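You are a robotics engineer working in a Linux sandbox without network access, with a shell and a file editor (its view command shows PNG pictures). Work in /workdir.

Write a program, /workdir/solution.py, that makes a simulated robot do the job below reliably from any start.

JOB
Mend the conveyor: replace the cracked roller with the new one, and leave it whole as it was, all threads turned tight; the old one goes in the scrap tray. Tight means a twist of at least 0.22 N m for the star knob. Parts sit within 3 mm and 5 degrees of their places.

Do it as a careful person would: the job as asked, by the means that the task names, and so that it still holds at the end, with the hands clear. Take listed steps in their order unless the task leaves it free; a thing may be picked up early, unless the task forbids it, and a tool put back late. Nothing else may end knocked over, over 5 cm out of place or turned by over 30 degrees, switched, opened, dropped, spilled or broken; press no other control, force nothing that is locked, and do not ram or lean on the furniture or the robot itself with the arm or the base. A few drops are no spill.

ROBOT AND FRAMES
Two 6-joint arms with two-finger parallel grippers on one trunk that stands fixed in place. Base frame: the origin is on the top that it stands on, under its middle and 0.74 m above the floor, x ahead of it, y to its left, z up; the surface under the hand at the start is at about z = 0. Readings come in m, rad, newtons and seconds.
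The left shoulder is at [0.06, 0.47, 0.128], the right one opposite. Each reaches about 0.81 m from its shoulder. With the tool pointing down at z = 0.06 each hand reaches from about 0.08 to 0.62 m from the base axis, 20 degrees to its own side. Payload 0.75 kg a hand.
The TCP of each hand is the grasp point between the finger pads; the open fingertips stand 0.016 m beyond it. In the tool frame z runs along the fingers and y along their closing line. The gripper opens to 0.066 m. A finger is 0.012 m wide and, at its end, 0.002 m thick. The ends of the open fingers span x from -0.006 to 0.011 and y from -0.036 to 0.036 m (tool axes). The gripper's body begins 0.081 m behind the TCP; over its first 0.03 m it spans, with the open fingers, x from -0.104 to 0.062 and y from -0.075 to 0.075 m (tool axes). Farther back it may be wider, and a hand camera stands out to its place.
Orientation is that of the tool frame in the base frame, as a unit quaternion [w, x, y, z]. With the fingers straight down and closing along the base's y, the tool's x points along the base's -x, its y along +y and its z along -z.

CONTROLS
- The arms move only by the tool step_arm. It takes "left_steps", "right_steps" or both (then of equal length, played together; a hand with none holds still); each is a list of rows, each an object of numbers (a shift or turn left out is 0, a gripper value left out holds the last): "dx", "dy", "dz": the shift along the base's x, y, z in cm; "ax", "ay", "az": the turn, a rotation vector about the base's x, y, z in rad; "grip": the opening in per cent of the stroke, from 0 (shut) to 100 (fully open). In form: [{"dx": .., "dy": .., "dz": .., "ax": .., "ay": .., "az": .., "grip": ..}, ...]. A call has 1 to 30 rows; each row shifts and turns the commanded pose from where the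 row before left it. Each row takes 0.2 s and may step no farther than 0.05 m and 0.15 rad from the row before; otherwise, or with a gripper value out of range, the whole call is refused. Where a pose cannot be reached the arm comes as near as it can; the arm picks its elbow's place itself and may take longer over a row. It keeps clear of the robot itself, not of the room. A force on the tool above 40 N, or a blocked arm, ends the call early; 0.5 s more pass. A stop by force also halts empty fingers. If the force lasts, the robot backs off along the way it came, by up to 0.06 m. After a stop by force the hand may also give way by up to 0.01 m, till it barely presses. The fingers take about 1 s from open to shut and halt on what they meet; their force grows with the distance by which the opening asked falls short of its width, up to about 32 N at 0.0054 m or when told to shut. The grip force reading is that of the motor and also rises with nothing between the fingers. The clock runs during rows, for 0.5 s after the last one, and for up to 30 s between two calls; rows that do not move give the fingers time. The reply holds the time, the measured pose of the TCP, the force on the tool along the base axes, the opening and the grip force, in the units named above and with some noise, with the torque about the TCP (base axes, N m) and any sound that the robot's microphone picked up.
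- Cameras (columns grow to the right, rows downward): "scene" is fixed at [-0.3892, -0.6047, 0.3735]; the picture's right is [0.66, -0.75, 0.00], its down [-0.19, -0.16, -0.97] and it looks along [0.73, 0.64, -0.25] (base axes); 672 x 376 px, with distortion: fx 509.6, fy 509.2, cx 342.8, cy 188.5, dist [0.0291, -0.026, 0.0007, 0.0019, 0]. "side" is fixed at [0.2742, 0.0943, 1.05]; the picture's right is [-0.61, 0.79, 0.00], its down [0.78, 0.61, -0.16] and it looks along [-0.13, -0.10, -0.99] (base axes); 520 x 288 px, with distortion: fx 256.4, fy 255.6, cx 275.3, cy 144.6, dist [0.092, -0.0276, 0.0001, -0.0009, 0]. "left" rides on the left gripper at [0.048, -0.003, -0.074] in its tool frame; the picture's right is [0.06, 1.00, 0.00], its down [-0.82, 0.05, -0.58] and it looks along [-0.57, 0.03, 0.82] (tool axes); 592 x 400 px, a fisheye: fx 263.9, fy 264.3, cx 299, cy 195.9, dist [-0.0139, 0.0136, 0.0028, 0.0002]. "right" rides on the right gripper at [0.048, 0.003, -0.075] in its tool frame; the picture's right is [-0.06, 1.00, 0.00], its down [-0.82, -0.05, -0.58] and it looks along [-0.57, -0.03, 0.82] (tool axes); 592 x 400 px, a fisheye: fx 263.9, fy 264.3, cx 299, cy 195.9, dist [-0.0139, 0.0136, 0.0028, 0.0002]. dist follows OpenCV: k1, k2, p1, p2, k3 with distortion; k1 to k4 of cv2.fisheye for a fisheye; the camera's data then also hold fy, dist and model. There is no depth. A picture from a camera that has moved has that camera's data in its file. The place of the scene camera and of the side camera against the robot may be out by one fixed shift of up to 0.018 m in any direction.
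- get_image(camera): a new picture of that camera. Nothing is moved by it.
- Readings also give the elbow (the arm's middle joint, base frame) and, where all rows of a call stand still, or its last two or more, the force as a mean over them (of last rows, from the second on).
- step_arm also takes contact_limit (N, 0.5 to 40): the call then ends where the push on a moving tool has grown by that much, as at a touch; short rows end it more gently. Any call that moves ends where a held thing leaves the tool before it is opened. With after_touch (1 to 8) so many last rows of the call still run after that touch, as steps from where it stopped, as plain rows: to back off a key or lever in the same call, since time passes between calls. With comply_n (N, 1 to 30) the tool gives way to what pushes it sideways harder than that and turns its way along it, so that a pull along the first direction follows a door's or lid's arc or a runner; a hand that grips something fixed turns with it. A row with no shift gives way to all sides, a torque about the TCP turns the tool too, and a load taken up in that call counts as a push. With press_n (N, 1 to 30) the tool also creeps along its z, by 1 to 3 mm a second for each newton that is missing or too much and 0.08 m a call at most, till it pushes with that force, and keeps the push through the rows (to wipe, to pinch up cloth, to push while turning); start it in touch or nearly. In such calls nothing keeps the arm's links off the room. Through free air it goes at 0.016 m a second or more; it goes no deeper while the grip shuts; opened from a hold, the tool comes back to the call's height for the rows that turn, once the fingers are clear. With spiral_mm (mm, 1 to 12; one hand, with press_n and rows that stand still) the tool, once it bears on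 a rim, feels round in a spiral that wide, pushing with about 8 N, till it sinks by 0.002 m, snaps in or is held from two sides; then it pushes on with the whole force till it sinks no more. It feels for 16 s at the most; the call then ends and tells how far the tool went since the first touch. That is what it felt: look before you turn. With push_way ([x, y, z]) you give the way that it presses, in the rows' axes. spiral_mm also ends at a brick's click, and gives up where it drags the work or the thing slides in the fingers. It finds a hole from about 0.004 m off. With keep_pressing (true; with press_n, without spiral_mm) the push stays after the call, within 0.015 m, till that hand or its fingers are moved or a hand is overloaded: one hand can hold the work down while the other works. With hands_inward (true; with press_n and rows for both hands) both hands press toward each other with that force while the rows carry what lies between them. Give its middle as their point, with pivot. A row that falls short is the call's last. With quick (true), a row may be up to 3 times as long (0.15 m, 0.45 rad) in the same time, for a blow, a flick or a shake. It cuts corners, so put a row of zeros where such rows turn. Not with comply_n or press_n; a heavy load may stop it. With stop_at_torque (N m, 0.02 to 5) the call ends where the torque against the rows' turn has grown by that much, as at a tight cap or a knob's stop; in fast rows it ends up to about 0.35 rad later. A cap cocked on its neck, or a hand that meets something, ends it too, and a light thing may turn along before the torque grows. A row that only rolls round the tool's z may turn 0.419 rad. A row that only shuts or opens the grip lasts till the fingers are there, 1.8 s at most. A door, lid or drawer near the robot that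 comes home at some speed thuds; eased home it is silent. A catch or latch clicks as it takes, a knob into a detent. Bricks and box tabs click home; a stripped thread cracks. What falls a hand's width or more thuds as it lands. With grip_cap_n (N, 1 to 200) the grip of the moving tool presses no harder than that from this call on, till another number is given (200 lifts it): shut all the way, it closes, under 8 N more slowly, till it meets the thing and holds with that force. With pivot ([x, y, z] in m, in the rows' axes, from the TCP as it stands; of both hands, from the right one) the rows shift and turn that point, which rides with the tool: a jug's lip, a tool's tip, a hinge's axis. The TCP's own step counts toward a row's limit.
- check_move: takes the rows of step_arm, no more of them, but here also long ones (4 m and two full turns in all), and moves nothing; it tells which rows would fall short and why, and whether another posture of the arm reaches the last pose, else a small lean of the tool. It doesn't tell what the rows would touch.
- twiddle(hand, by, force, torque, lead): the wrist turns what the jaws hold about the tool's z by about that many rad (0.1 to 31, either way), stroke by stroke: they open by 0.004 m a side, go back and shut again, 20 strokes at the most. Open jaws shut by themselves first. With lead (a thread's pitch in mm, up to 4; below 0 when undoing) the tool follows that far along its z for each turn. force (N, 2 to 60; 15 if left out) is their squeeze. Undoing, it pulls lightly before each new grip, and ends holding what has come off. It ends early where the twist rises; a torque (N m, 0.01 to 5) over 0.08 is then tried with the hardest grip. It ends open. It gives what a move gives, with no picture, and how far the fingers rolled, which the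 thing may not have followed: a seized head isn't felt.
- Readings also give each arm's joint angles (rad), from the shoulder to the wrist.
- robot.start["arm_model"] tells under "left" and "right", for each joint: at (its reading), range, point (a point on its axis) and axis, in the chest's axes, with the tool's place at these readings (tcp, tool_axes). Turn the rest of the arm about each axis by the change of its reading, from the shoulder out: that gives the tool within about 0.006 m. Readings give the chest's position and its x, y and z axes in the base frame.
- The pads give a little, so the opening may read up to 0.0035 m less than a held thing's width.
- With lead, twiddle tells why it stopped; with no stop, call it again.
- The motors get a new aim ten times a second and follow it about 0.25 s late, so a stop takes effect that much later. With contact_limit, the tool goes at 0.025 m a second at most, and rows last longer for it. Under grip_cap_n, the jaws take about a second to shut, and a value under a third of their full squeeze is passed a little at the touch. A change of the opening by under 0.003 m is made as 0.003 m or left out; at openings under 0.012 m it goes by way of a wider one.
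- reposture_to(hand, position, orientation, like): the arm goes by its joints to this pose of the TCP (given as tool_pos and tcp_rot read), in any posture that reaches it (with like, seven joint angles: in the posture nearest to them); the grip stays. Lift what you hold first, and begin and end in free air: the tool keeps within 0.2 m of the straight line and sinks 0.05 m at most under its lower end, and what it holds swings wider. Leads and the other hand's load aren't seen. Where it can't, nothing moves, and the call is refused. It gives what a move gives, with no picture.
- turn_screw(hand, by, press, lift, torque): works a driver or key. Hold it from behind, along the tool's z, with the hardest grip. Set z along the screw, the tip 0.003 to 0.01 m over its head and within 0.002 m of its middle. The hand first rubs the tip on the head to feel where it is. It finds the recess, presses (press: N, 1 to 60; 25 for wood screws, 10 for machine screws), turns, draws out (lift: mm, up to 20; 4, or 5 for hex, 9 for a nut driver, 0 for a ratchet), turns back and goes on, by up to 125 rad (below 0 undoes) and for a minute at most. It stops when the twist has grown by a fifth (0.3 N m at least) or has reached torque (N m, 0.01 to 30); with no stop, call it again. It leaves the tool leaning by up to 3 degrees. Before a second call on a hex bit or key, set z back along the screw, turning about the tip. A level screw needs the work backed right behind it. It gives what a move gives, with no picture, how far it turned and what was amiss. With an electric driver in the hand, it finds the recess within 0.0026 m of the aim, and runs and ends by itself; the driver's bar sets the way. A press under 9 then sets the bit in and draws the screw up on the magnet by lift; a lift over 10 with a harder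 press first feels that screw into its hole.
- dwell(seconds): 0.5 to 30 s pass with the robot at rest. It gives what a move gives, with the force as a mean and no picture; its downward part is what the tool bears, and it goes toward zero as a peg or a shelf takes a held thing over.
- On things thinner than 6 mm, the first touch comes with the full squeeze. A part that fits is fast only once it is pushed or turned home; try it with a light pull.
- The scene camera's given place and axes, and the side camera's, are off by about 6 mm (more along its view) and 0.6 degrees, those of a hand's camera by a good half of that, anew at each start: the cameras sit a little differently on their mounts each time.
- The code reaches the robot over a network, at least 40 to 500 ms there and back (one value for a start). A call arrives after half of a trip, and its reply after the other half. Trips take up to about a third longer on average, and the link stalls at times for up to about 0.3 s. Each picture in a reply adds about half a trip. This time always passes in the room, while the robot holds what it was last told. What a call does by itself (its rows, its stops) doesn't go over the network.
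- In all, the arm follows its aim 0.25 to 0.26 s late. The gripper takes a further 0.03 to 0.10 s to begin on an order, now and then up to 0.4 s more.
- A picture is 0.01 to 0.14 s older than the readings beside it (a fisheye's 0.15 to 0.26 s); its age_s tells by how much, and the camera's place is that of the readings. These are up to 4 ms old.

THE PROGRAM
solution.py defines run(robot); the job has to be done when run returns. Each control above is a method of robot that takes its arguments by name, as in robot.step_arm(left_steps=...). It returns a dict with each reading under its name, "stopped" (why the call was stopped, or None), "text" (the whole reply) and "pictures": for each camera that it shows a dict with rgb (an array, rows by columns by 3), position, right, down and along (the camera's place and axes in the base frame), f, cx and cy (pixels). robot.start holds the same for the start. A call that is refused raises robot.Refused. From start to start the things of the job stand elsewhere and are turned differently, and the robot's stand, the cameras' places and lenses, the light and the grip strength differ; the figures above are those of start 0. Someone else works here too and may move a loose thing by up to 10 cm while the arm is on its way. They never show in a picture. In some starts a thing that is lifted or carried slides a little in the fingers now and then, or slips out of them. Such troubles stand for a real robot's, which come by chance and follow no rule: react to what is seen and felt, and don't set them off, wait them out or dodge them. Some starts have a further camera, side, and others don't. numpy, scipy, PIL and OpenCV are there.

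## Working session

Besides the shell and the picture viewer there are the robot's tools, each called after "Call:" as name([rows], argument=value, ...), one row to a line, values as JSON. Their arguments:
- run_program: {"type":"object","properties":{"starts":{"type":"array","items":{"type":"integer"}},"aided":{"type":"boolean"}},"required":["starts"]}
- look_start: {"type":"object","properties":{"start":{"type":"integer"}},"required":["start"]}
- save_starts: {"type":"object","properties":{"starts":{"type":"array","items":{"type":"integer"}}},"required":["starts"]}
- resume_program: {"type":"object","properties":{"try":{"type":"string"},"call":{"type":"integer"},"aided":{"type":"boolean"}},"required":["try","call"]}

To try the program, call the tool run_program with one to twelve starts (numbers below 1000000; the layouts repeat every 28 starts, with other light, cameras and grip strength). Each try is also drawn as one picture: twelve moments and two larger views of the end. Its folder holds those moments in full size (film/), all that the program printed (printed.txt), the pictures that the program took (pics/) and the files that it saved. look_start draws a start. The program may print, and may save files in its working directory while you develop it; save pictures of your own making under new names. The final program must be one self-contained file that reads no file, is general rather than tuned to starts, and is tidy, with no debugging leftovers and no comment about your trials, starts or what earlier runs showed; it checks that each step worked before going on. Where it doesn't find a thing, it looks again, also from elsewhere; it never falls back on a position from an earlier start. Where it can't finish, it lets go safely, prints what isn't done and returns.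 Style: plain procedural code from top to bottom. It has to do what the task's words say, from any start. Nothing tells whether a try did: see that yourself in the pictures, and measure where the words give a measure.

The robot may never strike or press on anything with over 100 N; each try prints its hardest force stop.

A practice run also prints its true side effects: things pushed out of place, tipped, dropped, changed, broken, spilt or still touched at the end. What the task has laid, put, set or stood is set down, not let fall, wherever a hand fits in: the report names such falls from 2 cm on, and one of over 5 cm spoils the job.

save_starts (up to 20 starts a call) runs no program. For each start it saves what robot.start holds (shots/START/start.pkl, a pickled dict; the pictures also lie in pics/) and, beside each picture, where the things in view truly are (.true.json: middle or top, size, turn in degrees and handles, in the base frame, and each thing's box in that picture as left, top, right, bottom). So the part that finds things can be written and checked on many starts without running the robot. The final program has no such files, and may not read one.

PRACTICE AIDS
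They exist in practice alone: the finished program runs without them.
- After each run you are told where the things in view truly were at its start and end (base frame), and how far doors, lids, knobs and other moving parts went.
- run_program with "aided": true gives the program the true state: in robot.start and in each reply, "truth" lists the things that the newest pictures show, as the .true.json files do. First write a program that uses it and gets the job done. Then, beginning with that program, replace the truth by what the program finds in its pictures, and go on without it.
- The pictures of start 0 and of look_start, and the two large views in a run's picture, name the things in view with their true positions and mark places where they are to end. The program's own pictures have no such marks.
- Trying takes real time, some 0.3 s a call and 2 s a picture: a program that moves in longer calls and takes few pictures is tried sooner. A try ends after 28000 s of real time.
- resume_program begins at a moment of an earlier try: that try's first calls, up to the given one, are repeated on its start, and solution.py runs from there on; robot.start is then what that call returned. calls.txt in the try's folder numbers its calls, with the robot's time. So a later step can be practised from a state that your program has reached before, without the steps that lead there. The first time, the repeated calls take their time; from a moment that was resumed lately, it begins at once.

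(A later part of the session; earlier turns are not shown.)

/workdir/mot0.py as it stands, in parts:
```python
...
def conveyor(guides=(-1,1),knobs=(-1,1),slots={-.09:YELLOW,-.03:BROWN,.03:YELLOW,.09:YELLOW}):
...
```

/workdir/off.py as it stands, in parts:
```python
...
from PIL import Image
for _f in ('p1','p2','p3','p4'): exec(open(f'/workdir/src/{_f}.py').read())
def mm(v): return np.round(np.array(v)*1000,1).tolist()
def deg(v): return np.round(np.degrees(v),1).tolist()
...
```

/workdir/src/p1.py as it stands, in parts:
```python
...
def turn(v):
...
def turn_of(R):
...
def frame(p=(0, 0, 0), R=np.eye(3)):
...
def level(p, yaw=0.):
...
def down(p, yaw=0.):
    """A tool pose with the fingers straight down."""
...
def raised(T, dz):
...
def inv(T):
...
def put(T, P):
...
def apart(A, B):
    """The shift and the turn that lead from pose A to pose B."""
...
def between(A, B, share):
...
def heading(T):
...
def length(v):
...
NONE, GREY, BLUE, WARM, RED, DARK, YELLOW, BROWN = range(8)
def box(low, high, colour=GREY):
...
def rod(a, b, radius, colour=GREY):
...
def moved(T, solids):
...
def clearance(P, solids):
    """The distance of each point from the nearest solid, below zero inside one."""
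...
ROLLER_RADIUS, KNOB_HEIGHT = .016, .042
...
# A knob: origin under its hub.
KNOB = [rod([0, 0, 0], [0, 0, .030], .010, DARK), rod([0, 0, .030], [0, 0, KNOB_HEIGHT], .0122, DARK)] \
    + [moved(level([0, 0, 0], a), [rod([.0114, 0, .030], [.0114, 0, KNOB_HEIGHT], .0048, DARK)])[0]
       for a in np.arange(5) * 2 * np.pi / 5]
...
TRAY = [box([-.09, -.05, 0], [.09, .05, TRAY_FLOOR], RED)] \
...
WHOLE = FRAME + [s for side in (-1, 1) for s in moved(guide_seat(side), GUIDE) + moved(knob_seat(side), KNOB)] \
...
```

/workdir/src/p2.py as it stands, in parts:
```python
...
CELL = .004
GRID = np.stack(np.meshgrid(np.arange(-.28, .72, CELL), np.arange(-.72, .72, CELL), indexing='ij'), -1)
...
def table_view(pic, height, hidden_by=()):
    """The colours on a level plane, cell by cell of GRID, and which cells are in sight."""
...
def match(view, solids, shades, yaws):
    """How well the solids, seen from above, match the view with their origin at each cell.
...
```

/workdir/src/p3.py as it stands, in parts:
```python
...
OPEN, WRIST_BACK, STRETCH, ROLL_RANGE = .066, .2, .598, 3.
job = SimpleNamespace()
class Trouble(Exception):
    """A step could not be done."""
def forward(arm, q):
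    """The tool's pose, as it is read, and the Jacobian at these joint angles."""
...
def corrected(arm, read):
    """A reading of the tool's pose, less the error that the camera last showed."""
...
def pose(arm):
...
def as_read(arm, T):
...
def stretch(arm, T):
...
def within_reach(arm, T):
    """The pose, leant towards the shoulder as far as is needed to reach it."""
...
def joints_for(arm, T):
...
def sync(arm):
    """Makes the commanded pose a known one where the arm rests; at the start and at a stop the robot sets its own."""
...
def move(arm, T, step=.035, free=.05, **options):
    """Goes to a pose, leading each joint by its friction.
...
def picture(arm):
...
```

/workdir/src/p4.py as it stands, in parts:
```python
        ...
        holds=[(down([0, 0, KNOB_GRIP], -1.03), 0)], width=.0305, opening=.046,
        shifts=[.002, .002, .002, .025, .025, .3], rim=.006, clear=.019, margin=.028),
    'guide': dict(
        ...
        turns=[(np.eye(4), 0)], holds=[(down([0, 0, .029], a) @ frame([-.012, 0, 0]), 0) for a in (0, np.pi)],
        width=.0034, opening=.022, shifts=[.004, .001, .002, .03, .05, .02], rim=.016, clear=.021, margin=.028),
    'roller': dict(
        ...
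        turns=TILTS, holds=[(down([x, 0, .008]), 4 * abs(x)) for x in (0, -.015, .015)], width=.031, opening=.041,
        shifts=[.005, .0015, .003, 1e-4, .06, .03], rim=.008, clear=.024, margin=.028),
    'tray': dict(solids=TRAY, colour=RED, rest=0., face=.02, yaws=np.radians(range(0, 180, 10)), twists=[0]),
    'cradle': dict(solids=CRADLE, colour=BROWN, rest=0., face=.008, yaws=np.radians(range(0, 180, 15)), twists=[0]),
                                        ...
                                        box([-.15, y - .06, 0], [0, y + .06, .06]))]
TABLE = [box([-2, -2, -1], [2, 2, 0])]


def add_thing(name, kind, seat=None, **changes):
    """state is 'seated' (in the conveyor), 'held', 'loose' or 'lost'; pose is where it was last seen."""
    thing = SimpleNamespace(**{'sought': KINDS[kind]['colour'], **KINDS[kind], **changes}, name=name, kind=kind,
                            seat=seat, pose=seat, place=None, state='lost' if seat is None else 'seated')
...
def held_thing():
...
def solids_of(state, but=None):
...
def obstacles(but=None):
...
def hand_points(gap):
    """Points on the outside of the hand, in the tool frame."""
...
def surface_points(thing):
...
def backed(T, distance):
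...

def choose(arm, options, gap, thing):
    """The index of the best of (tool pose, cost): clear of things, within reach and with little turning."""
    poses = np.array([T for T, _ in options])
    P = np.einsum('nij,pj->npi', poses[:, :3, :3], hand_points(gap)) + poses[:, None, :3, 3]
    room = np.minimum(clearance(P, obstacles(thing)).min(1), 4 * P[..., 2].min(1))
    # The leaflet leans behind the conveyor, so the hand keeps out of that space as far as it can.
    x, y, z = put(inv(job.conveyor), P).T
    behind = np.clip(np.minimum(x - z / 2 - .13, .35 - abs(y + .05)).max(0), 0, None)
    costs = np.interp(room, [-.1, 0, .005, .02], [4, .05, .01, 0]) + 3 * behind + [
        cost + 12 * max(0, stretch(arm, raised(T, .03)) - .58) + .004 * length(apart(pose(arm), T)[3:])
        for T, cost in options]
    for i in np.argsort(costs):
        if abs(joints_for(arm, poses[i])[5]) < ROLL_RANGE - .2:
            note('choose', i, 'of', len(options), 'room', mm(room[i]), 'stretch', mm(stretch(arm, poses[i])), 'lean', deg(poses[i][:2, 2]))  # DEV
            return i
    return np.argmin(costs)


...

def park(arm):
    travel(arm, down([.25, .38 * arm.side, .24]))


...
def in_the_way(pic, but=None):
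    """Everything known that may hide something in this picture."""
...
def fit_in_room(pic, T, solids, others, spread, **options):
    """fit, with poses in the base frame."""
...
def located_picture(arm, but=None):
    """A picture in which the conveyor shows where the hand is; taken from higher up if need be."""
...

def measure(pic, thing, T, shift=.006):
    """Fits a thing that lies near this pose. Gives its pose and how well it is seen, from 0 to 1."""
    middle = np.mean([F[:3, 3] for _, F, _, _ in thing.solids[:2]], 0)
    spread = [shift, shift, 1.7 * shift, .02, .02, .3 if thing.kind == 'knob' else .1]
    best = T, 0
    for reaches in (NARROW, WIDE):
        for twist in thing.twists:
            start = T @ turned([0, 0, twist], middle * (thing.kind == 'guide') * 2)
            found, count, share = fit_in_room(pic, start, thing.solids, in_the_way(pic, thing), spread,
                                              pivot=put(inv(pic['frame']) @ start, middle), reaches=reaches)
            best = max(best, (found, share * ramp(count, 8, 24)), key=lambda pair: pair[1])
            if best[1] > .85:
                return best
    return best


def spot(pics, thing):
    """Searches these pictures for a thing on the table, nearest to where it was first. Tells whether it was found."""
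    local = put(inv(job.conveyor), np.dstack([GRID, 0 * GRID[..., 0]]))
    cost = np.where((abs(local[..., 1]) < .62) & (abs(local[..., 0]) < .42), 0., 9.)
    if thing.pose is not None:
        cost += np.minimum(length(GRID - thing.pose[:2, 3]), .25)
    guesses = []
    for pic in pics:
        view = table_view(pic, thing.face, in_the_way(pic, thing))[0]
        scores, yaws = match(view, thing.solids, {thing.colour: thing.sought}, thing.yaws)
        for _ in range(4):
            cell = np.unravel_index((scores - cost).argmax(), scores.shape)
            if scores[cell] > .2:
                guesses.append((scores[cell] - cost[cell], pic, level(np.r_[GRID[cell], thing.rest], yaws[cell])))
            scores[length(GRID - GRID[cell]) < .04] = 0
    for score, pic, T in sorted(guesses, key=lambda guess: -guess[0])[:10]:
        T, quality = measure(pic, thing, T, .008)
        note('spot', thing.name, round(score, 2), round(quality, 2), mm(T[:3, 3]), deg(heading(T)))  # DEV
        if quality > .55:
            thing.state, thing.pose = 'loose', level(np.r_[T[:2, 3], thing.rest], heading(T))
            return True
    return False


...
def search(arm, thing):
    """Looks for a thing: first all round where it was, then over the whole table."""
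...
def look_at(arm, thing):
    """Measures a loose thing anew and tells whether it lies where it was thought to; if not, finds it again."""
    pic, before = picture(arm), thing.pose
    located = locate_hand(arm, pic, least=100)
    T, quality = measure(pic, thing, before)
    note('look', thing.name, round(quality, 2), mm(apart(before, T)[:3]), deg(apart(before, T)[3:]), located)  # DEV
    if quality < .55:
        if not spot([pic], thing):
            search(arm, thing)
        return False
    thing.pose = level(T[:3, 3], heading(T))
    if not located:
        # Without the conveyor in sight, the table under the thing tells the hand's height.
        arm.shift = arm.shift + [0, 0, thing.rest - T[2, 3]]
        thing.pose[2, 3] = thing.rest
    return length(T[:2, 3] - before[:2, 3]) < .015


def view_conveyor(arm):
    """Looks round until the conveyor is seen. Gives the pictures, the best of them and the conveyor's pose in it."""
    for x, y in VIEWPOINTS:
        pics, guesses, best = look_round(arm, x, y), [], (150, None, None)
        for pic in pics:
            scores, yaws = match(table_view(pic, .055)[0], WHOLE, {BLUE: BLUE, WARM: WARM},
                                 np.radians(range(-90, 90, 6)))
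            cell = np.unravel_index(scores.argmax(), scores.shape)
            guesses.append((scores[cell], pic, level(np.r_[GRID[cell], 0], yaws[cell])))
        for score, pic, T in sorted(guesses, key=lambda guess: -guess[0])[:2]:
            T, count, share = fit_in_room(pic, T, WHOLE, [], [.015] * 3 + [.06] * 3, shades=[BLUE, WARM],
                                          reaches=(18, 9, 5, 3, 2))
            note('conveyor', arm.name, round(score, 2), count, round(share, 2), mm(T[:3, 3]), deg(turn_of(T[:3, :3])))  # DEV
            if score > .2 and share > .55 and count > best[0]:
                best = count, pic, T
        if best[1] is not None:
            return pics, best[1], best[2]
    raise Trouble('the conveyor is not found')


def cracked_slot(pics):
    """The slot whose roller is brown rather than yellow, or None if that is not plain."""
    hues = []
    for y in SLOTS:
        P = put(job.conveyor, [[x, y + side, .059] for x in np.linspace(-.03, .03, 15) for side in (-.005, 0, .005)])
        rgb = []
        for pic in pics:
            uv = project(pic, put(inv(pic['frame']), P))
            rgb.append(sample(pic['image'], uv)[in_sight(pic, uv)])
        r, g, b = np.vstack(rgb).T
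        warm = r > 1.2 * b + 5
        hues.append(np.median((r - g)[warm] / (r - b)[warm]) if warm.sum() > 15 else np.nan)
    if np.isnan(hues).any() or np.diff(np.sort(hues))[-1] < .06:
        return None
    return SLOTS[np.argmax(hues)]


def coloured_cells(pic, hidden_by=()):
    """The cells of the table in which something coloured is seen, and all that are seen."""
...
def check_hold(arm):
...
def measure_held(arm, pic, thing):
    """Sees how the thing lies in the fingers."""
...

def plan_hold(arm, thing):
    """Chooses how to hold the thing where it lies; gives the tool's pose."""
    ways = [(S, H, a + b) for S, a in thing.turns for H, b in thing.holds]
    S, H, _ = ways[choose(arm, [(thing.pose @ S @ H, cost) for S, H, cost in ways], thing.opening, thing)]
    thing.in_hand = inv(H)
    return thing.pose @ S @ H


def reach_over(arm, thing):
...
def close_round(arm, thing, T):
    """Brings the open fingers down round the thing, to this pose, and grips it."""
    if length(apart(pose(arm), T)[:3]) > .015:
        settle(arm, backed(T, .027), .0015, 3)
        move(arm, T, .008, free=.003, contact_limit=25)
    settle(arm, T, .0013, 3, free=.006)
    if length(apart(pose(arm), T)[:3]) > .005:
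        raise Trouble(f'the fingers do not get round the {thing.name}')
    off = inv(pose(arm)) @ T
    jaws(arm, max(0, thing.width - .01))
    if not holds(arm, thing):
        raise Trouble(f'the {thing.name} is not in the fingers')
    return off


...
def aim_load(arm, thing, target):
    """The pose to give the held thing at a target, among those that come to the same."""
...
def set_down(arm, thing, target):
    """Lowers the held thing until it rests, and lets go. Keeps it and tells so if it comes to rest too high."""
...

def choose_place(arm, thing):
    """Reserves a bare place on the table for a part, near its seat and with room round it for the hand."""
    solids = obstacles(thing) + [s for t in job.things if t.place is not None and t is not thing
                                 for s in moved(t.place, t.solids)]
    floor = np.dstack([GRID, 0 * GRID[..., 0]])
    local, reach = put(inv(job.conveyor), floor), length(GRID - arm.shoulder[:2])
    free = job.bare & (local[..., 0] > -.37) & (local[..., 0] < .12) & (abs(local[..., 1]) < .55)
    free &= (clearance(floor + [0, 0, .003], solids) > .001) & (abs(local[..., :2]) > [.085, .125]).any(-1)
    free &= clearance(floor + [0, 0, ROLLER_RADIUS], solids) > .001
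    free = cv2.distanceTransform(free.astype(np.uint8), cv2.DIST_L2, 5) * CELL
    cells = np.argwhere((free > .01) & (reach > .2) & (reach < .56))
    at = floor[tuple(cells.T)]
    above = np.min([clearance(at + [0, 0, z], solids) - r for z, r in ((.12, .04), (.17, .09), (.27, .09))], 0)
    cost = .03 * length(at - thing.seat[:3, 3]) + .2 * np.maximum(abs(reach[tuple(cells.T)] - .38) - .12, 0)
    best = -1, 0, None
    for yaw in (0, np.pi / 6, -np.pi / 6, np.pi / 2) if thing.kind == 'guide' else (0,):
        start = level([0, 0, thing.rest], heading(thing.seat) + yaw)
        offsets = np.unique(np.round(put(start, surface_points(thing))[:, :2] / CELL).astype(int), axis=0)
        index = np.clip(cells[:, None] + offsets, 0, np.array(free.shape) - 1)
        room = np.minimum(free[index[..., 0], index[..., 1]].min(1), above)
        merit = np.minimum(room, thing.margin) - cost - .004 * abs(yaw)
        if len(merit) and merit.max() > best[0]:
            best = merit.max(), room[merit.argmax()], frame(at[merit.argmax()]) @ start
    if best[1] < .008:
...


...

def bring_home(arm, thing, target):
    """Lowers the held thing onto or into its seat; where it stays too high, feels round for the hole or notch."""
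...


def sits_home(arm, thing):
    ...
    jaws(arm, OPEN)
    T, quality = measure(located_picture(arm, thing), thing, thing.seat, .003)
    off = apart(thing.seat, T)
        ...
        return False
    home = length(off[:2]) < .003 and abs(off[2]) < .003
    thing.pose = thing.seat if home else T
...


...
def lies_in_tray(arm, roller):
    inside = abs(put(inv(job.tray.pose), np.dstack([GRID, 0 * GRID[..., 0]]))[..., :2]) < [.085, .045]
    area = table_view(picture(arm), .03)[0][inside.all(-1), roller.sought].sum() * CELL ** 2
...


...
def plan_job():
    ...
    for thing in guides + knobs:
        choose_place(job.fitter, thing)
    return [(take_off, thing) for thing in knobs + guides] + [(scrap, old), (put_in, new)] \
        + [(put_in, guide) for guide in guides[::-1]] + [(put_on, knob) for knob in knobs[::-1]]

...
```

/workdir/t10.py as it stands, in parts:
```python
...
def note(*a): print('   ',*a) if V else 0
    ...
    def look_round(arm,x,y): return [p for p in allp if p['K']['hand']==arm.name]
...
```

```bash
cd /workdir; cat > t22.py <<'EOF'
import pickle,glob,re,sys,numpy as np
for kind,name,off,nom in (('knob','star knob',21,46),('roller','new roller',0,8)):
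  out=[]
  for run in sorted(sum([glob.glob(f'runs/{a}*') for a in sys.argv[1:]],[])):
    d=pickle.load(open(run+'/rec.pkl','rb'));L=open(run+'/o.txt').read().split('\n');step='';dz=[];first=True
    for i,l in enumerate(L):
        if '=====' in l: step=l;dz=[];first=True
        m=re.search(r'look (\w+ \w+) ([\d.]+) (\[.*?\]) (\[.*?\]) (\w+)',l)
        if m: dz.append((eval(m.group(3))[2],m.group(5)[0]))
        m=re.search(r'^(\d+) .*held (\w+ '+kind+r') .* is (\[.*\])',l)
        if m and 'put_' in step and 'locate' in L[i-1] and first:
            first=False
            c=int(m.group(1));z=eval(re.search(r'at (\[.*?\])',L[i-1]).group(1))[2]
            t=max([x for x in d['calls'][c-1][2]['truth'] if x['name']==name],key=lambda x:x['centre'][2])
            tr=z-(t['centre'][2]*1000-off)
            out.append((round(tr-nom,1),round(eval(m.group(3))[2]-tr,1),round(sum(a for a,b in dz if b=='F'),1),''.join(b for a,b in dz)))
  print(kind,'(true-nominal, meas-true, corrections)',out)
  o=np.array([x[:3] for x in out]);print('sd',o.std(0).round(1),'mean',o.mean(0).round(1),'without correction',(o[:,0]-o[:,2]).std().round(1),(o[:,0]-o[:,2]).mean().round(1))
EOF
python3 t22.py 019 023
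```

```text
knob (true-nominal, meas-true, corrections) [(0.8, -1.1, 0, 'TT'), (2.4, -1.7, -0.9, 'TF'), (2.3, -1.1, 0.2, 'TFF'), (1.3, -1.3, -0.5, 'FF'), (2.9, -1.0, 0, 'TT'), (1.0, -1.7, -1.9, 'TF'), (2.8, -2.4, 0, 'TT'), (5.5, -1.2, 3.8, 'FF'), (3.4, -2.7, 0, 'TT'), (4.8, -1.3, 0, 'TT'), (2.8, -2.0, 0, 'TT'), (2.3, -0.9, 0, 'TT'), (3.6, -1.7, 0, 'TT'), (3.0, -1.4, 3.7, 'FF'), (2.2, -2.4, 3.1, 'FF'), (2.4, -1.0, 0, 'TT'), (1.5, -1.2, 0, 'TT'), (0.4, -0.6, 0, 'TT'), (1.7, 0.6, 4.2, 'FF'), (2.4, -2.1, -1.1, 'TF'), (2.9, -2.1, -1.1, 'TF'), (1.3, -1.1, 0, 'TT'), (0.1, -0.9, 0, 'TT'), (1.4, -0.5, 0, 'TT'), (1.0, -0.6, 1.5, 'FF'), (2.3, -1.3, 0, 'TT'), (-0.4, -1.4, 0, 'TT')]
sd [1.3 0.7 1.5] mean [ 2.2 -1.3  0.4] without correction 1.7 1.7
roller (true-nominal, meas-true, corrections) [(-1.8, -0.1, -2.3, 'FF'), (1.5, -0.4, 2.2, 'FF'), (-1.6, -0.2, -1.6, 'FF'), (0.9, -1.2, -0.3, 'FF'), (0.6, -0.4, 1.0, 'FF'), (0.6, -1.0, -0.5, 'FF'), (-1.8, -0.8, 1.1, 'TF'), (-0.3, -0.0, -0.8, 'FF'), (0.0, 0.4, -1.2, 'FF'), (0.5, -0.1, -1.0, 'FF'), (0.8, -0.1, 0.3, 'TF'), (-1.4, -0.3, -2.0, 'FF'), (-2.3, 0.6, -0.8, 'FF'), (-1.6, -0.7, -0.0, 'FFTFFF')]
sd [1.2 0.5 1.2] mean [-0.4 -0.3 -0.4] without correction 1.2 -0.0
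```

```bash
cd /workdir; cp -r src old/src_023; cat > ed.py <<'EOF'
def sub(f,a,b,n=1):
    f='/workdir/src/'+f+'.py'
    s=open(f).read(); assert s.count(a)>=1,(f,a); assert n==0 or s.count(a)==1,('many',a); open(f,'w').write(s.replace(a,b))
def swap(f,first,nxt,text):
    """replace from the line that starts with `first` up to the one that starts with `nxt`"""
    f='/workdir/src/'+f+'.py'
    s=open(f).read();i=s.index('\n'+first)+1;j=s.index('\n'+nxt,i)+1
    open(f,'w').write(s[:i]+text.strip('\n')+'\n\n\n'+s[j:])
EOF
python3 - <<'EOF'
from ed import *
sub('p1',"[0, 0, KNOB_HEIGHT], .0122, DARK)]","[0, 0, KNOB_HEIGHT], .0124, DARK)]")
sub('p1',"[rod([.0114, 0, .030], [.0114, 0, KNOB_HEIGHT], .0048, DARK)]","[rod([.0115, 0, .030], [.0115, 0, KNOB_HEIGHT], .0049, DARK)]")
sub('p4',"shifts=[.004, .001, .002, .03, .05, .02]","shifts=[.004, .0003, .003, .003, .04, .01], depth=.0003")
sub('p4',"shifts=[.002, .002, .002, .025, .025, .3]","shifts=[.002, .002, .002, .025, .025, .3], depth=.008")
sub('p4',"shifts=[.005, .0015, .003, 1e-4, .06, .03]","shifts=[.005, .0015, .003, 1e-4, .06, .03], depth=.008")
sub('p4',"'tray': dict(solids=TRAY, colour=RED, rest=0., face=.02, yaws=np.radians(range(0, 180, 10)), twists=[0]),","'tray': dict(solids=TRAY, colour=RED, rest=0., face=.02, yaws=np.radians(range(0, 180, 10)), twists=[0],\n                 depth=.002),")
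sub('p4',"TABLE = [box([-2, -2, -1], [2, 2, 0])]\n","""TABLE = [box([-2, -2, -1], [2, 2, 0])]
# In the conveyor's frame: the space behind it in which the leaflet leans, and the reach of the bench.
LEAFLET = moved(frame([.13, 0, 0], turn([0, .46, 0])), [box([0, -.38, -.1], [.4, .3, .36])])
BENCH = np.array([.4, .6])
FLOOR = np.dstack([GRID, 0 * GRID[..., 0]])
""")
swap('p4','def choose(','def park(','''
def strain(arm, T):
    """The cost of a pose near the end of the arm's reach or of its roll, or with the elbow far back."""
    out = (put(T, [0, 0, -WRIST_BACK]) - arm.shoulder)[:2]
    twist = (heading(as_read(arm, T)) - np.arctan2(out[1], out[0])) % (2 * np.pi) - np.pi
    return 12 * max(0, stretch(arm, raised(T, .03)) - .58) + max(0, abs(twist) - 2.7) + .3 * max(0, .27 - length(out))


def room_for(poses, P, solids):
    """How clear of the solids these points of the tool are at each pose."""
    poses = np.array(poses)
    return clearance(np.einsum('nij,pj->npi', poses[:, :3, :3], P) + poses[:, None, :3, 3], solids).min(1)


def choose(arm, options, gap, thing):
    """The index of the best of (tool pose, cost): clear of things, easy to reach and with little turning."""
    poses, P = [T for T, _ in options], hand_points(gap)
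    room = np.min([room_for(poses, P, obstacles(thing)), 4 * room_for(poses, P, TABLE),
                   room_for([backed(T, .045) for T in poses], P, ROBOT)], 0)
    costs = np.interp(room, [-.1, 0, .005, .02], [4, .05, .01, 0]) \\
        - 3 * np.minimum(room_for(poses, P, moved(job.conveyor, LEAFLET)), 0) \\
        + [cost + strain(arm, T) + .004 * length(apart(pose(arm), T)[3:]) for T, cost in options]
    i = costs.argmin()  # DEV
    note('choose', i, 'of', len(options), 'cost', round(costs[i], 3), 'room', mm(room[i]), 'stretch', mm(stretch(arm, poses[i])), 'lean', deg(poses[i][:2, 2]))  # DEV
    return costs.argmin()


def plan_way(arm, T):
    """A way up, across and down to a pose, as low and straight as keeps the hand and its load clear of everything."""
    thing, here, shares = held_thing(), pose(arm), np.linspace(0, 1, 12)
    P = np.vstack([hand_points(arm.gap)] + ([put(thing.in_hand, surface_points(thing))] if thing else []))
    things, leaflet = TABLE, []
    if job.conveyor is not None:
        things, leaflet = TABLE + obstacles()[len(ROBOT):], moved(job.conveyor, LEAFLET)
    (ax, ay), (bx, by) = here[:2, 3], T[:2, 3]
    corners = [(max(ax, bx, .2), ay), (max(ax, bx, .2), by), (ax, by), (bx, ay), (.14, .22 * arm.side),
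               (0, .22 * arm.side), (.27, .36 * arm.side)]
    best = np.inf, None
    for via in [[]] + [[frame([x, y, 0], F[:3, :3])] for x, y in corners for F in (here, T)]:
        marks = [here] + via + [T]
        detour = length(np.diff([F[:2, 3] for F in marks], axis=0)).sum() - length(T[:2, 3] - here[:2, 3])
        extra = .005 * detour + sum(.001 + .1 * strain(arm, raised(F, .12)) for F in via)
        if extra > best[0]:
            continue
        joints = [arm.q] + [joints_for(arm, raised(F, max(0, .12 - F[2, 3]))) for F in marks[1:]]
        turns = [corrected(arm, forward(arm, a + s * (b - a))[0])[:3, :3]
                 for a, b in zip(joints, joints[1:]) for s in shares]
        for height in np.arange(.06, .25, .015):
            cost = extra + .01 * (height - .06)
            if cost > best[0]:
                break
            way = [raised(F, max(0, height - F[2, 3])) for F in marks]
            line = [A[:3, 3] + s * (B[:3, 3] - A[:3, 3]) for A, B in zip(way, way[1:]) for s in shares]
            poses = [frame(p, R) for p, R in zip(line, turns)]
            climbs = [between(A, B, s) for A, B in ((here, way[0]), (T, way[-1])) for s in (.3, .6)]
            cost += max(0, .016 - room_for(poses, P, things).min()) \\
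                + max(0, .016 - room_for(poses + climbs, P, ROBOT).min()) \\
                + .25 * max(0, -room_for(poses, P, leaflet).min())
            best = min(best, (cost, way), key=lambda plan: plan[0])
    note('travel', arm.name, 'cost', mm(best[0]), [mm(F[:3, 3]) for F in best[1]])  # DEV
    return best[1] + [T]


def travel(arm, T):
    """Goes to a pose by a clear way; tells whether it got there."""
    sync(arm)
    for F in plan_way(arm, T):
        d = apart(pose(arm), within_reach(arm, F))
        if length(d[:3]) > .005 or length(d[3:]) > .03:
            stopped = move(arm, F, .025 if held_thing() else .035)
            check_hold(arm)
            if stopped:
                raise Trouble(f'the {arm.name} hand was stopped on its way')
    if length(pose(arm)[:3, 3] - T[:3, 3]) > .025: note('SHORT', mm(pose(arm)[:3, 3] - T[:3, 3]))  # DEV
    return length(pose(arm)[:3, 3] - T[:3, 3]) < .025
''')
sub('p4',"travel(arm, down([.25, .38 * arm.side, .24]))","travel(arm, down([.34, .38 * arm.side, .27]))")
sub('p4',"def measure(pic, thing, T, shift=.006):","def measure(pic, thing, T, shift, depth):")
sub('p4',"spread = [shift, shift, 1.7 * shift, .02, .02, .3 if thing.kind == 'knob' else .1]","spread = [shift, shift, depth, .03, .03, .3 if thing.kind == 'knob' else .1]")
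sub('p4',"""    local = put(inv(job.conveyor), np.dstack([GRID, 0 * GRID[..., 0]]))
    cost = np.where((abs(local[..., 1]) < .62) & (abs(local[..., 0]) < .42), 0., 9.)
""","""    cost = np.where((abs(put(inv(job.conveyor), FLOOR)[..., :2]) < BENCH + .02).all(-1), 0., 9.)
""")
sub('p4',"measure(pic, thing, T, .008)","measure(pic, thing, T, .008, .012)")
sub('p4',"measure(pic, thing, before)","measure(pic, thing, before, .006, thing.depth)")
sub('p4',"measure(located_picture(arm, thing), thing, thing.seat, .003)","measure(located_picture(arm, thing), thing, thing.seat, .003, .005)")
sub('p4',"home = length(off[:2]) < .003 and abs(off[2]) < .003","home = length(off[:2]) < .003 and abs(off[2]) < .0035 and (thing.kind == 'knob' or length(off[4:]) < .04)")
swap('p4','def view_conveyor(','def cracked_slot(','''
def view_conveyor(arm):
    """Looks round until the conveyor is seen. Gives the pictures, the best of them and the conveyor's pose in it."""
    for x, y in VIEWPOINTS:
        pics, guesses, best = look_round(arm, x, y), [], (250, None, None)
        for pic in pics:
            scores, yaws = match(table_view(pic, .055)[0], WHOLE, {BLUE: BLUE, WARM: WARM},
                                 np.radians(range(-90, 90, 6)))
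            cell = np.unravel_index(scores.argmax(), scores.shape)
            guesses.append((scores[cell], pic, level(np.r_[GRID[cell], 0], yaws[cell])))
        for score, pic, guess in sorted(guesses, key=lambda guess: -guess[0])[:2]:
            # The rollers repeat, so the fit starts at several places along the conveyor.
            for along in np.arange(-.08, .09, .02):
                T, count, share = fit_in_room(pic, guess @ frame([0, along, 0]), WHOLE, [], [.015] * 3 + [.06] * 3,
                                              shades=[BLUE, WARM], reaches=(18, 9, 5, 3, 2))
                if score > .2 and share > .6 and count > best[0]:
                    note('conveyor', arm.name, round(score, 2), count, round(share, 2), mm(T[:3, 3]), deg(turn_of(T[:3, :3])))  # DEV
                    best = count, pic, T
        if best[1] is not None:
            return pics, best[1], best[2]
    raise Trouble('the conveyor is not found')
''')
sub('p4','''def plan_hold(arm, thing):
    """Chooses how to hold the thing where it lies; gives the tool's pose."""
    ways = [(S, H, a + b) for S, a in thing.turns for H, b in thing.holds]
''','''def plan_hold(arm, thing):
    """Chooses how to hold the thing where it lies; gives the tool's pose."""
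    ways = [(S, H, a + b) for S, a in thing.turns for H, b in thing.holds]
    goal = thing.place if thing.state == 'seated' else thing.seat
    if thing.kind == 'guide' and goal is not None:
        # A guide fits one way round only, so the hold has to suit where it goes as well.
        ways = [(S, H, cost + strain(arm, goal @ H)) for S, H, cost in ways]
''')
sub('p4',"""    off = inv(pose(arm)) @ T
""","""    # The jaws centre the thing and square it; what is left of the miss stays in the hold.
    x, _, z, _, pitch, _ = apart(np.eye(4), inv(pose(arm)) @ T)
""")
sub('p4',"    return off\n","    return frame([x, 0, z], turn([0, pitch, 0]))\n")
swap('p4','def choose_place(','def bring_home(','''
def choose_place(arm, thing, reserved):
    """Finds a bare place on the table for a part, easy to reach and with room round it; tells whether there is one."""
    solids = obstacles(thing) + moved(job.conveyor, LEAFLET) + [s for t in reserved for s in moved(t.place, t.solids)]
    local, reach = put(inv(job.conveyor), FLOOR)[..., :2], length(GRID - arm.shoulder[:2])
    free = job.bare & (abs(local) < BENCH - [.03, .05]).all(-1) & (abs(local) > [.085, .125]).any(-1)
    for height in (.003, ROLLER_RADIUS):
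        free &= clearance(FLOOR + [0, 0, height], solids) > .001
    free = cv2.distanceTransform(free.astype(np.uint8), cv2.DIST_L2, 5) * CELL
    cells = np.argwhere((free > .01) & (reach > .2) & (reach < .55))
    at = FLOOR[tuple(cells.T)]
    above = np.min([clearance(at + [0, 0, z], solids) - r for z, r in ((.12, .04), (.17, .09), (.27, .09))], 0)
    cost = .02 * length(at - thing.seat[:3, 3]) + .2 * np.maximum(abs(reach[tuple(cells.T)] - .38) - .12, 0) \\
        + .15 * np.maximum(.18 - clearance(at + [0, 0, .2], ROBOT[:2]), 0)
    best = -1, 0, None
    for yaw in np.radians([0, 30, -30, 60, -60, 90, -90]) if thing.kind == 'guide' else (0,):
        start = level([0, 0, thing.rest], heading(thing.seat) + yaw)
        offsets = np.unique(np.round(put(start, surface_points(thing))[:, :2] / CELL).astype(int), axis=0)
        index = np.clip(cells[:, None] + offsets, 0, np.array(free.shape) - 1)
        room = np.minimum(free[index[..., 0], index[..., 1]].min(1), above)
        merit = np.minimum(room, .028) - cost - .002 * abs(yaw) - (room < .008)
        if len(merit) and merit.max() > best[0]:
            best = merit.max(), room[merit.argmax()], frame(at[merit.argmax()]) @ start
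    thing.place = best[2]
    if thing.place is not None: note('place', thing.name, mm(thing.place[:2, 3]), deg(heading(thing.place)), 'room', mm(best[1]), 'merit', mm(best[0]))  # DEV
    return thing.place is not None


def reserve_place(arm, thing):
    reserved = [t for t in job.things if t.place is not None and t.state == 'seated' and t is not thing]
    if not (choose_place(arm, thing, reserved) or choose_place(arm, thing, [])):
        raise Trouble(f'there is no room to lay the {thing.name}')


def place_is_bare(arm, thing):
    """Looks past the held thing whether anything has come to its place."""
    pic = picture(arm)
    measure_held(arm, pic, thing)
    taken = cv2.erode(coloured_cells(pic, in_the_way(pic))[0].astype(np.uint8), np.ones((5, 5))) > 0
    job.bare &= ~taken
    known = room_for([thing.place], surface_points(thing), solids_of('loose'))[0]
    return known > .005 and (clearance(FLOOR[taken] + [0, 0, .01], moved(thing.place, thing.solids)) > .02).all()


def lay_aside(arm, thing):
    """Lays the held thing at its place on the table, or at another if that will not do."""
    for _ in range(4):
        if thing.place is None:
            reserve_place(arm, thing)
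        target = aim_load(arm, thing, thing.place)
        if travel(arm, raised(target, .055) @ inv(thing.in_hand)) and place_is_bare(arm, thing) \\
                and set_down(arm, thing, target):
            return
        note('PLACE TAKEN')  # DEV
        job.bare &= length(GRID - thing.place[:2, 3]) > .02
        thing.place = None
    raise Trouble(f'no bare place is found for the {thing.name}')
''')
sub('p4',"        choose_place(job.fitter, thing)\n","        reserve_place(job.fitter, thing)\n")
sub('p4',", margin=.028","",0)
sub('p4',"inside = abs(put(inv(job.tray.pose), np.dstack([GRID, 0 * GRID[..., 0]]))[..., :2])","inside = abs(put(inv(job.tray.pose), FLOOR)[..., :2])")
EOF
cat t10.py
```

```text
exec(open('off.py').read())
import sys,glob,time
def note(*a): print('   ',*a) if V else 0
V='-v' in sys.argv
runs=[a for a in sys.argv[1:] if a!='-v']
if len(runs)==1 and '_' not in runs[0]: runs=sorted(f[5:] for f in glob.glob(f'runs/{runs[0]}_*'))
ims=[]
def search(arm,thing): print('   NOT SPOTTED',thing.name)
for run in runs:
    d=rec(run);t=time.time()
    set_up(SimpleNamespace(start=d['start']));job.conveyor=None;job.things=[];job.active=job.arms['right']
    allp=[kpic(d,k) for k in range(6)]
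    def look_round(arm,x,y): return [p for p in allp if p['K']['hand']==arm.name]
    try: steps=plan_job()
    except Trouble as e: print(run,e);continue
    N={t.name:t for t in job.things}
    tr={}
    for c in d['calls'][:24]:
        for x in c[2].get('truth',[]): tr.setdefault(x['name'],x)
    def err(x): return mm(x.pose[:2,3]-tr[x.name]['centre'][:2]) if x.pose is not None and x.name in tr else None
    C=np.array(tr['cracked roller']['centre'])+[0,.03,-.046] if tr else np.zeros(3)
    cr=N['cradle'].pose
    print(run,'conv',mm(job.conveyor[:2,3]-C[:2]),deg(heading(job.conveyor)),'new',err(N['new roller']),'tray',err(job.tray),'cradle',cr is not None and (mm(cr[:2,3]-C[:2]),deg(heading(cr))),job.fitter.name,round(time.time()-t,1))
    fl=np.dstack([GRID,0*GRID[...,0]+.003]);im=np.repeat(job.bare[...,None],3,2).astype(np.uint8)*120+40
    im[np.minimum(clearance(fl,obstacles()),clearance(fl+[0,0,.013],obstacles()))<.001]=(255,200,0)
    for x in job.things:
        if x.place is not None: im[clearance(fl,moved(x.place,x.solids))<.001]=(0,0,255)
    im=np.ascontiguousarray(im[::-1,::-1]);cv2.putText(im,run,(5,15),0,.5,(255,255,255));ims.append(im)
while len(ims)%4: ims.append(ims[0]*0)
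Image.fromarray(np.vstack([np.hstack(ims[i:i+4]) for i in range(0,len(ims),4)])).save('v/places.png')
```

```bash
cd /workdir && ls && cat build.sh && wc -l src/*.py && cat src/p1.py
```

```text
T011.pkl
__pycache__
build.sh
core0.py
dev.py
e1.py
e10.py
e11.py
e12.py
e2.py
e3.py
e4.py
e5.py
e6.py
e7.py
e8.py
e9.py
ed.py
explib.py
fits.pkl
kin0.py
mont.py
mot0.py
mounts.pkl
off.py
old
pics
runs
sh.py
shots
solution.py
src
start0
t1.py
t10.py
t11.py
t12.py
t13.py
t14.py
t15.py
t16.py
t17.py
t18.py
t19.py
t2.py
t20.py
t21.py
t22.py
t3.py
t4.py
t5.py
t6.py
t7.py
t8.py
t9.py
tab.py
tab2.py
tr.py
track.pkl
v
wrap.py
#!/bin/bash
# build.sh last.py [try call]
cd /workdir/src
cat p1.py p2.py p3.py $1 devlib.py > ../solution.py
if [ -n "$2" ]; then sed -i "s/^RESUME=None/RESUME=('$2',$3)/" ../solution.py; fi
python3 -m py_compile ../solution.py
   46 src/devlib.py
  204 src/p1.py
  216 src/p2.py
  205 src/p3.py
  849 src/p4.py
   18 src/x1.py
   32 src/x2.py
   16 src/x3.py
 1586 total
"""Mend the conveyor: knobs and guides off, the rollers swapped, guides and knobs on again.

Things are modelled as boxes and rods. They are found by their colour in the hand cameras and then
measured by fitting the model's outline. Fitting the conveyor also tells where the hand truly is.
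Lengths are in m, angles in rad; poses are 4 x 4 matrices.
"""
from types import SimpleNamespace

import cv2
import numpy as np
from scipy.spatial.transform import Rotation

cv2.setNumThreads(1)


# ---------------------------------------------------------------- poses and solids

def turn(v):
    return cv2.Rodrigues(np.array(v, float))[0]


def turn_of(R):
    return Rotation.from_matrix(R).as_rotvec()


def frame(p=(0, 0, 0), R=np.eye(3)):
    T = np.eye(4)
    T[:3, :3], T[:3, 3] = R, p
    return T


def level(p, yaw=0.):
    return frame(p, turn([0, 0, yaw]))


def down(p, yaw=0.):
    """A tool pose with the fingers straight down."""
    return level(p, yaw) @ np.diag([-1., 1, -1, 1])


def raised(T, dz):
    return frame([0, 0, dz]) @ T


def turned(v, pivot):
    R = turn(v)
    return frame(pivot - R @ pivot, R)


def inv(T):
    return frame(-T[:3, :3].T @ T[:3, 3], T[:3, :3].T)


def put(T, P):
    return np.asarray(P) @ T[:3, :3].T + T[:3, 3]


def apart(A, B):
    """The shift and the turn that lead from pose A to pose B."""
    return np.r_[B[:3, 3] - A[:3, 3], turn_of(B[:3, :3] @ A[:3, :3].T)]


def between(A, B, share):
    d = apart(A, B) * share
    return frame(A[:3, 3] + d[:3], turn(d[3:]) @ A[:3, :3])


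def heading(T):
    return np.arctan2(T[1, 0], T[0, 0])


def length(v):
    return np.linalg.norm(v, axis=-1)


def unit(v):
    return v / np.maximum(length(v), 1e-12)[..., None]


def ramp(x, zero, one):
    return np.clip((x - zero) / (one - zero), 0, 1)


NONE, GREY, BLUE, WARM, RED, DARK, YELLOW, BROWN = range(8)


def box(low, high, colour=GREY):
    low, high = np.array(low, float), np.array(high, float)
    return 'box', frame((low + high) / 2), abs(high - low) / 2, colour


def rod(a, b, radius, colour=GREY):
    a, b = np.array(a, float), np.array(b, float)
    R = Rotation.align_vectors([unit(b - a)], [[0, 0, 1]])[0].as_matrix()
    return 'rod', frame((a + b) / 2, R), np.array([radius, radius, length(b - a) / 2]), colour


def moved(T, solids):
    return [(kind, T @ F, half, colour) for kind, F, half, colour in solids]


def clearance(P, solids):
    """The distance of each point from the nearest solid, below zero inside one."""
    nearest = np.ones(P.shape[:-1])
    for kind, F, half, _ in solids:
        p = abs(put(inv(F), P))
        if kind == 'box':
            d = p - half
        else:
            d = np.stack([length(p[..., :2]), p[..., 2]], -1) - half[1:]
        nearest = np.minimum(nearest, length(np.maximum(d, 0)) + np.minimum(d.max(-1), 0))
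    return nearest


def cast(solids, rays):
    """The depth and the colour that each ray from the origin meets first."""
    depth, met = np.full(len(rays), np.inf), np.full(len(rays), NONE)
    for kind, F, half, colour in solids:
        o, d = inv(F)[:3, 3], rays @ F[:3, :3]
        d = np.where(abs(d) < 1e-9, 1e-9, d)
        a, b = (-half - o) / d, (half - o) / d
        near, far = np.minimum(a, b), np.maximum(a, b)
        if kind == 'box':
            enter, leave = near.max(1), far.min(1)
        else:
            a, b = d[:, 0] ** 2 + d[:, 1] ** 2, d[:, :2] @ o[:2]
            square = b * b - a * (o[:2] @ o[:2] - half[0] ** 2)
            root = np.sqrt(np.maximum(square, 0))
            enter = np.where(square > 0, np.maximum((-b - root) / a, near[:, 2]), np.inf)
            leave = np.minimum((-b + root) / a, far[:, 2])
        hit = (enter < leave) & (enter > 0) & (enter < depth)
        depth[hit], met[hit] = enter[hit], colour
    return depth, met


def outline(solids, pitch):
    """Points, directions and colours along the solids' edges, as seen from the origin."""
    points, ways, shades = [], [], []
    for kind, F, half, colour in solids:
        p, t, lines = [], [], []
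        if kind == 'box':
            lines = [(np.roll([0, a, b], axis) * half, axis) for axis in range(3) for a in (-1, 1) for b in (-1, 1)]
        else:
            o = inv(F)[:3, 3]
            if length(o[:2]) > 1.02 * half[0]:
                sides = np.arctan2(o[1], o[0]) + np.array([-1, 1]) * np.arccos(half[0] / length(o[:2]))
                lines = [(np.array([np.cos(a), np.sin(a), 0]) * half, 2) for a in sides]
            a = np.linspace(0, 2 * np.pi, max(8, int(2 * np.pi * half[0] / pitch)), endpoint=False)
            for end in (-1, 1):
                p.append(np.column_stack([np.cos(a), np.sin(a), end + 0 * a]) * half)
                t.append(np.column_stack([-np.sin(a), np.cos(a), 0 * a]))
        for middle, axis in lines:
            n, way = max(1, int(2 * half[axis] / pitch)), np.eye(3)[axis]
            p.append(middle + ((np.arange(n)[:, None] + .5) / n * 2 - 1) * half[axis] * way)
            t.append(np.tile(way, (n, 1)))
        points.append(put(F, np.vstack(p)))
        ways.append(np.vstack(t) @ F[:3, :3].T)
        shades.append(np.full(len(points[-1]), colour))
    return np.vstack(points), np.vstack(ways), np.concatenate(shades)


# ---------------------------------------------------------------- the parts

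# The conveyor's frame: origin on the table under its middle, the rollers along x.
WALL_TOP, FLANGE_TOP, AXLE_HEIGHT, STUD_TOP = .050, .054, .046, .066
STUD_X, UPRIGHT_X = .072, .057
SLOTS = (-.09, -.03, .03, .09)
ROLLER_RADIUS, KNOB_HEIGHT = .016, .042
THREAD_PITCH, KNOB_TWIST = .001, .34

FRAME = [box([s * .055, -.125, 0], [s * .085, .125, WALL_TOP]) for s in (-1, 1)] \
    + [rod([s * STUD_X, 0, WALL_TOP], [s * STUD_X, 0, STUD_TOP], .003) for s in (-1, 1)] \
    + [box([-.014, -.152, 0], [.014, .152, .005], NONE)]
# A guide: origin under the middle of its upright, x along it, the flange towards -y. The rods are the stud's hole.
GUIDE = [box([-.125, -.028, 0], [.125, .002, .004], BLUE), box([-.125, -.002, 0], [.125, .002, .026], BLUE),
         rod([0, -.015, .003], [0, -.015, .004], .0035, BLUE), rod([0, -.015, .003], [0, -.015, .00402], .0035)]
# A roller: origin in its middle, x along it.
ROLLER = [rod([-.0502, 0, 0], [.0502, 0, 0], .0159, WARM), rod([-.064, 0, 0], [.064, 0, 0], .004)]
# A knob: origin under its hub.
KNOB = [rod([0, 0, 0], [0, 0, .030], .010, DARK), rod([0, 0, .030], [0, 0, KNOB_HEIGHT], .0124, DARK)] \
    + [moved(level([0, 0, 0], a), [rod([.0115, 0, .030], [.0115, 0, KNOB_HEIGHT], .0049, DARK)])[0]
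       for a in np.arange(5) * 2 * np.pi / 5]
TRAY_FLOOR = .004
TRAY = [box([-.09, -.05, 0], [.09, .05, TRAY_FLOOR], RED)] \
    + [box([s * .087, -.05, 0], [s * .09, .05, .035], RED) for s in (-1, 1)] \
    + [box([-.09, s * .047, 0], [.09, s * .05, .035], RED) for s in (-1, 1)]
CRADLE = [box([-.04, -.03, 0], [.04, .03, .005], BROWN), box([-.04, -.02, 0], [.04, .02, .011], BROWN)]


def guide_seat(side):
    return level([side * UPRIGHT_X, 0, WALL_TOP], side * np.pi / 2)


def knob_seat(side):
    return level([side * STUD_X, 0, FLANGE_TOP])


def roller_seat(y):
    return level([0, y, AXLE_HEIGHT])


WHOLE = FRAME + [s for side in (-1, 1) for s in moved(guide_seat(side), GUIDE) + moved(knob_seat(side), KNOB)] \
    + [s for y in SLOTS for s in moved(roller_seat(y), ROLLER)]
```

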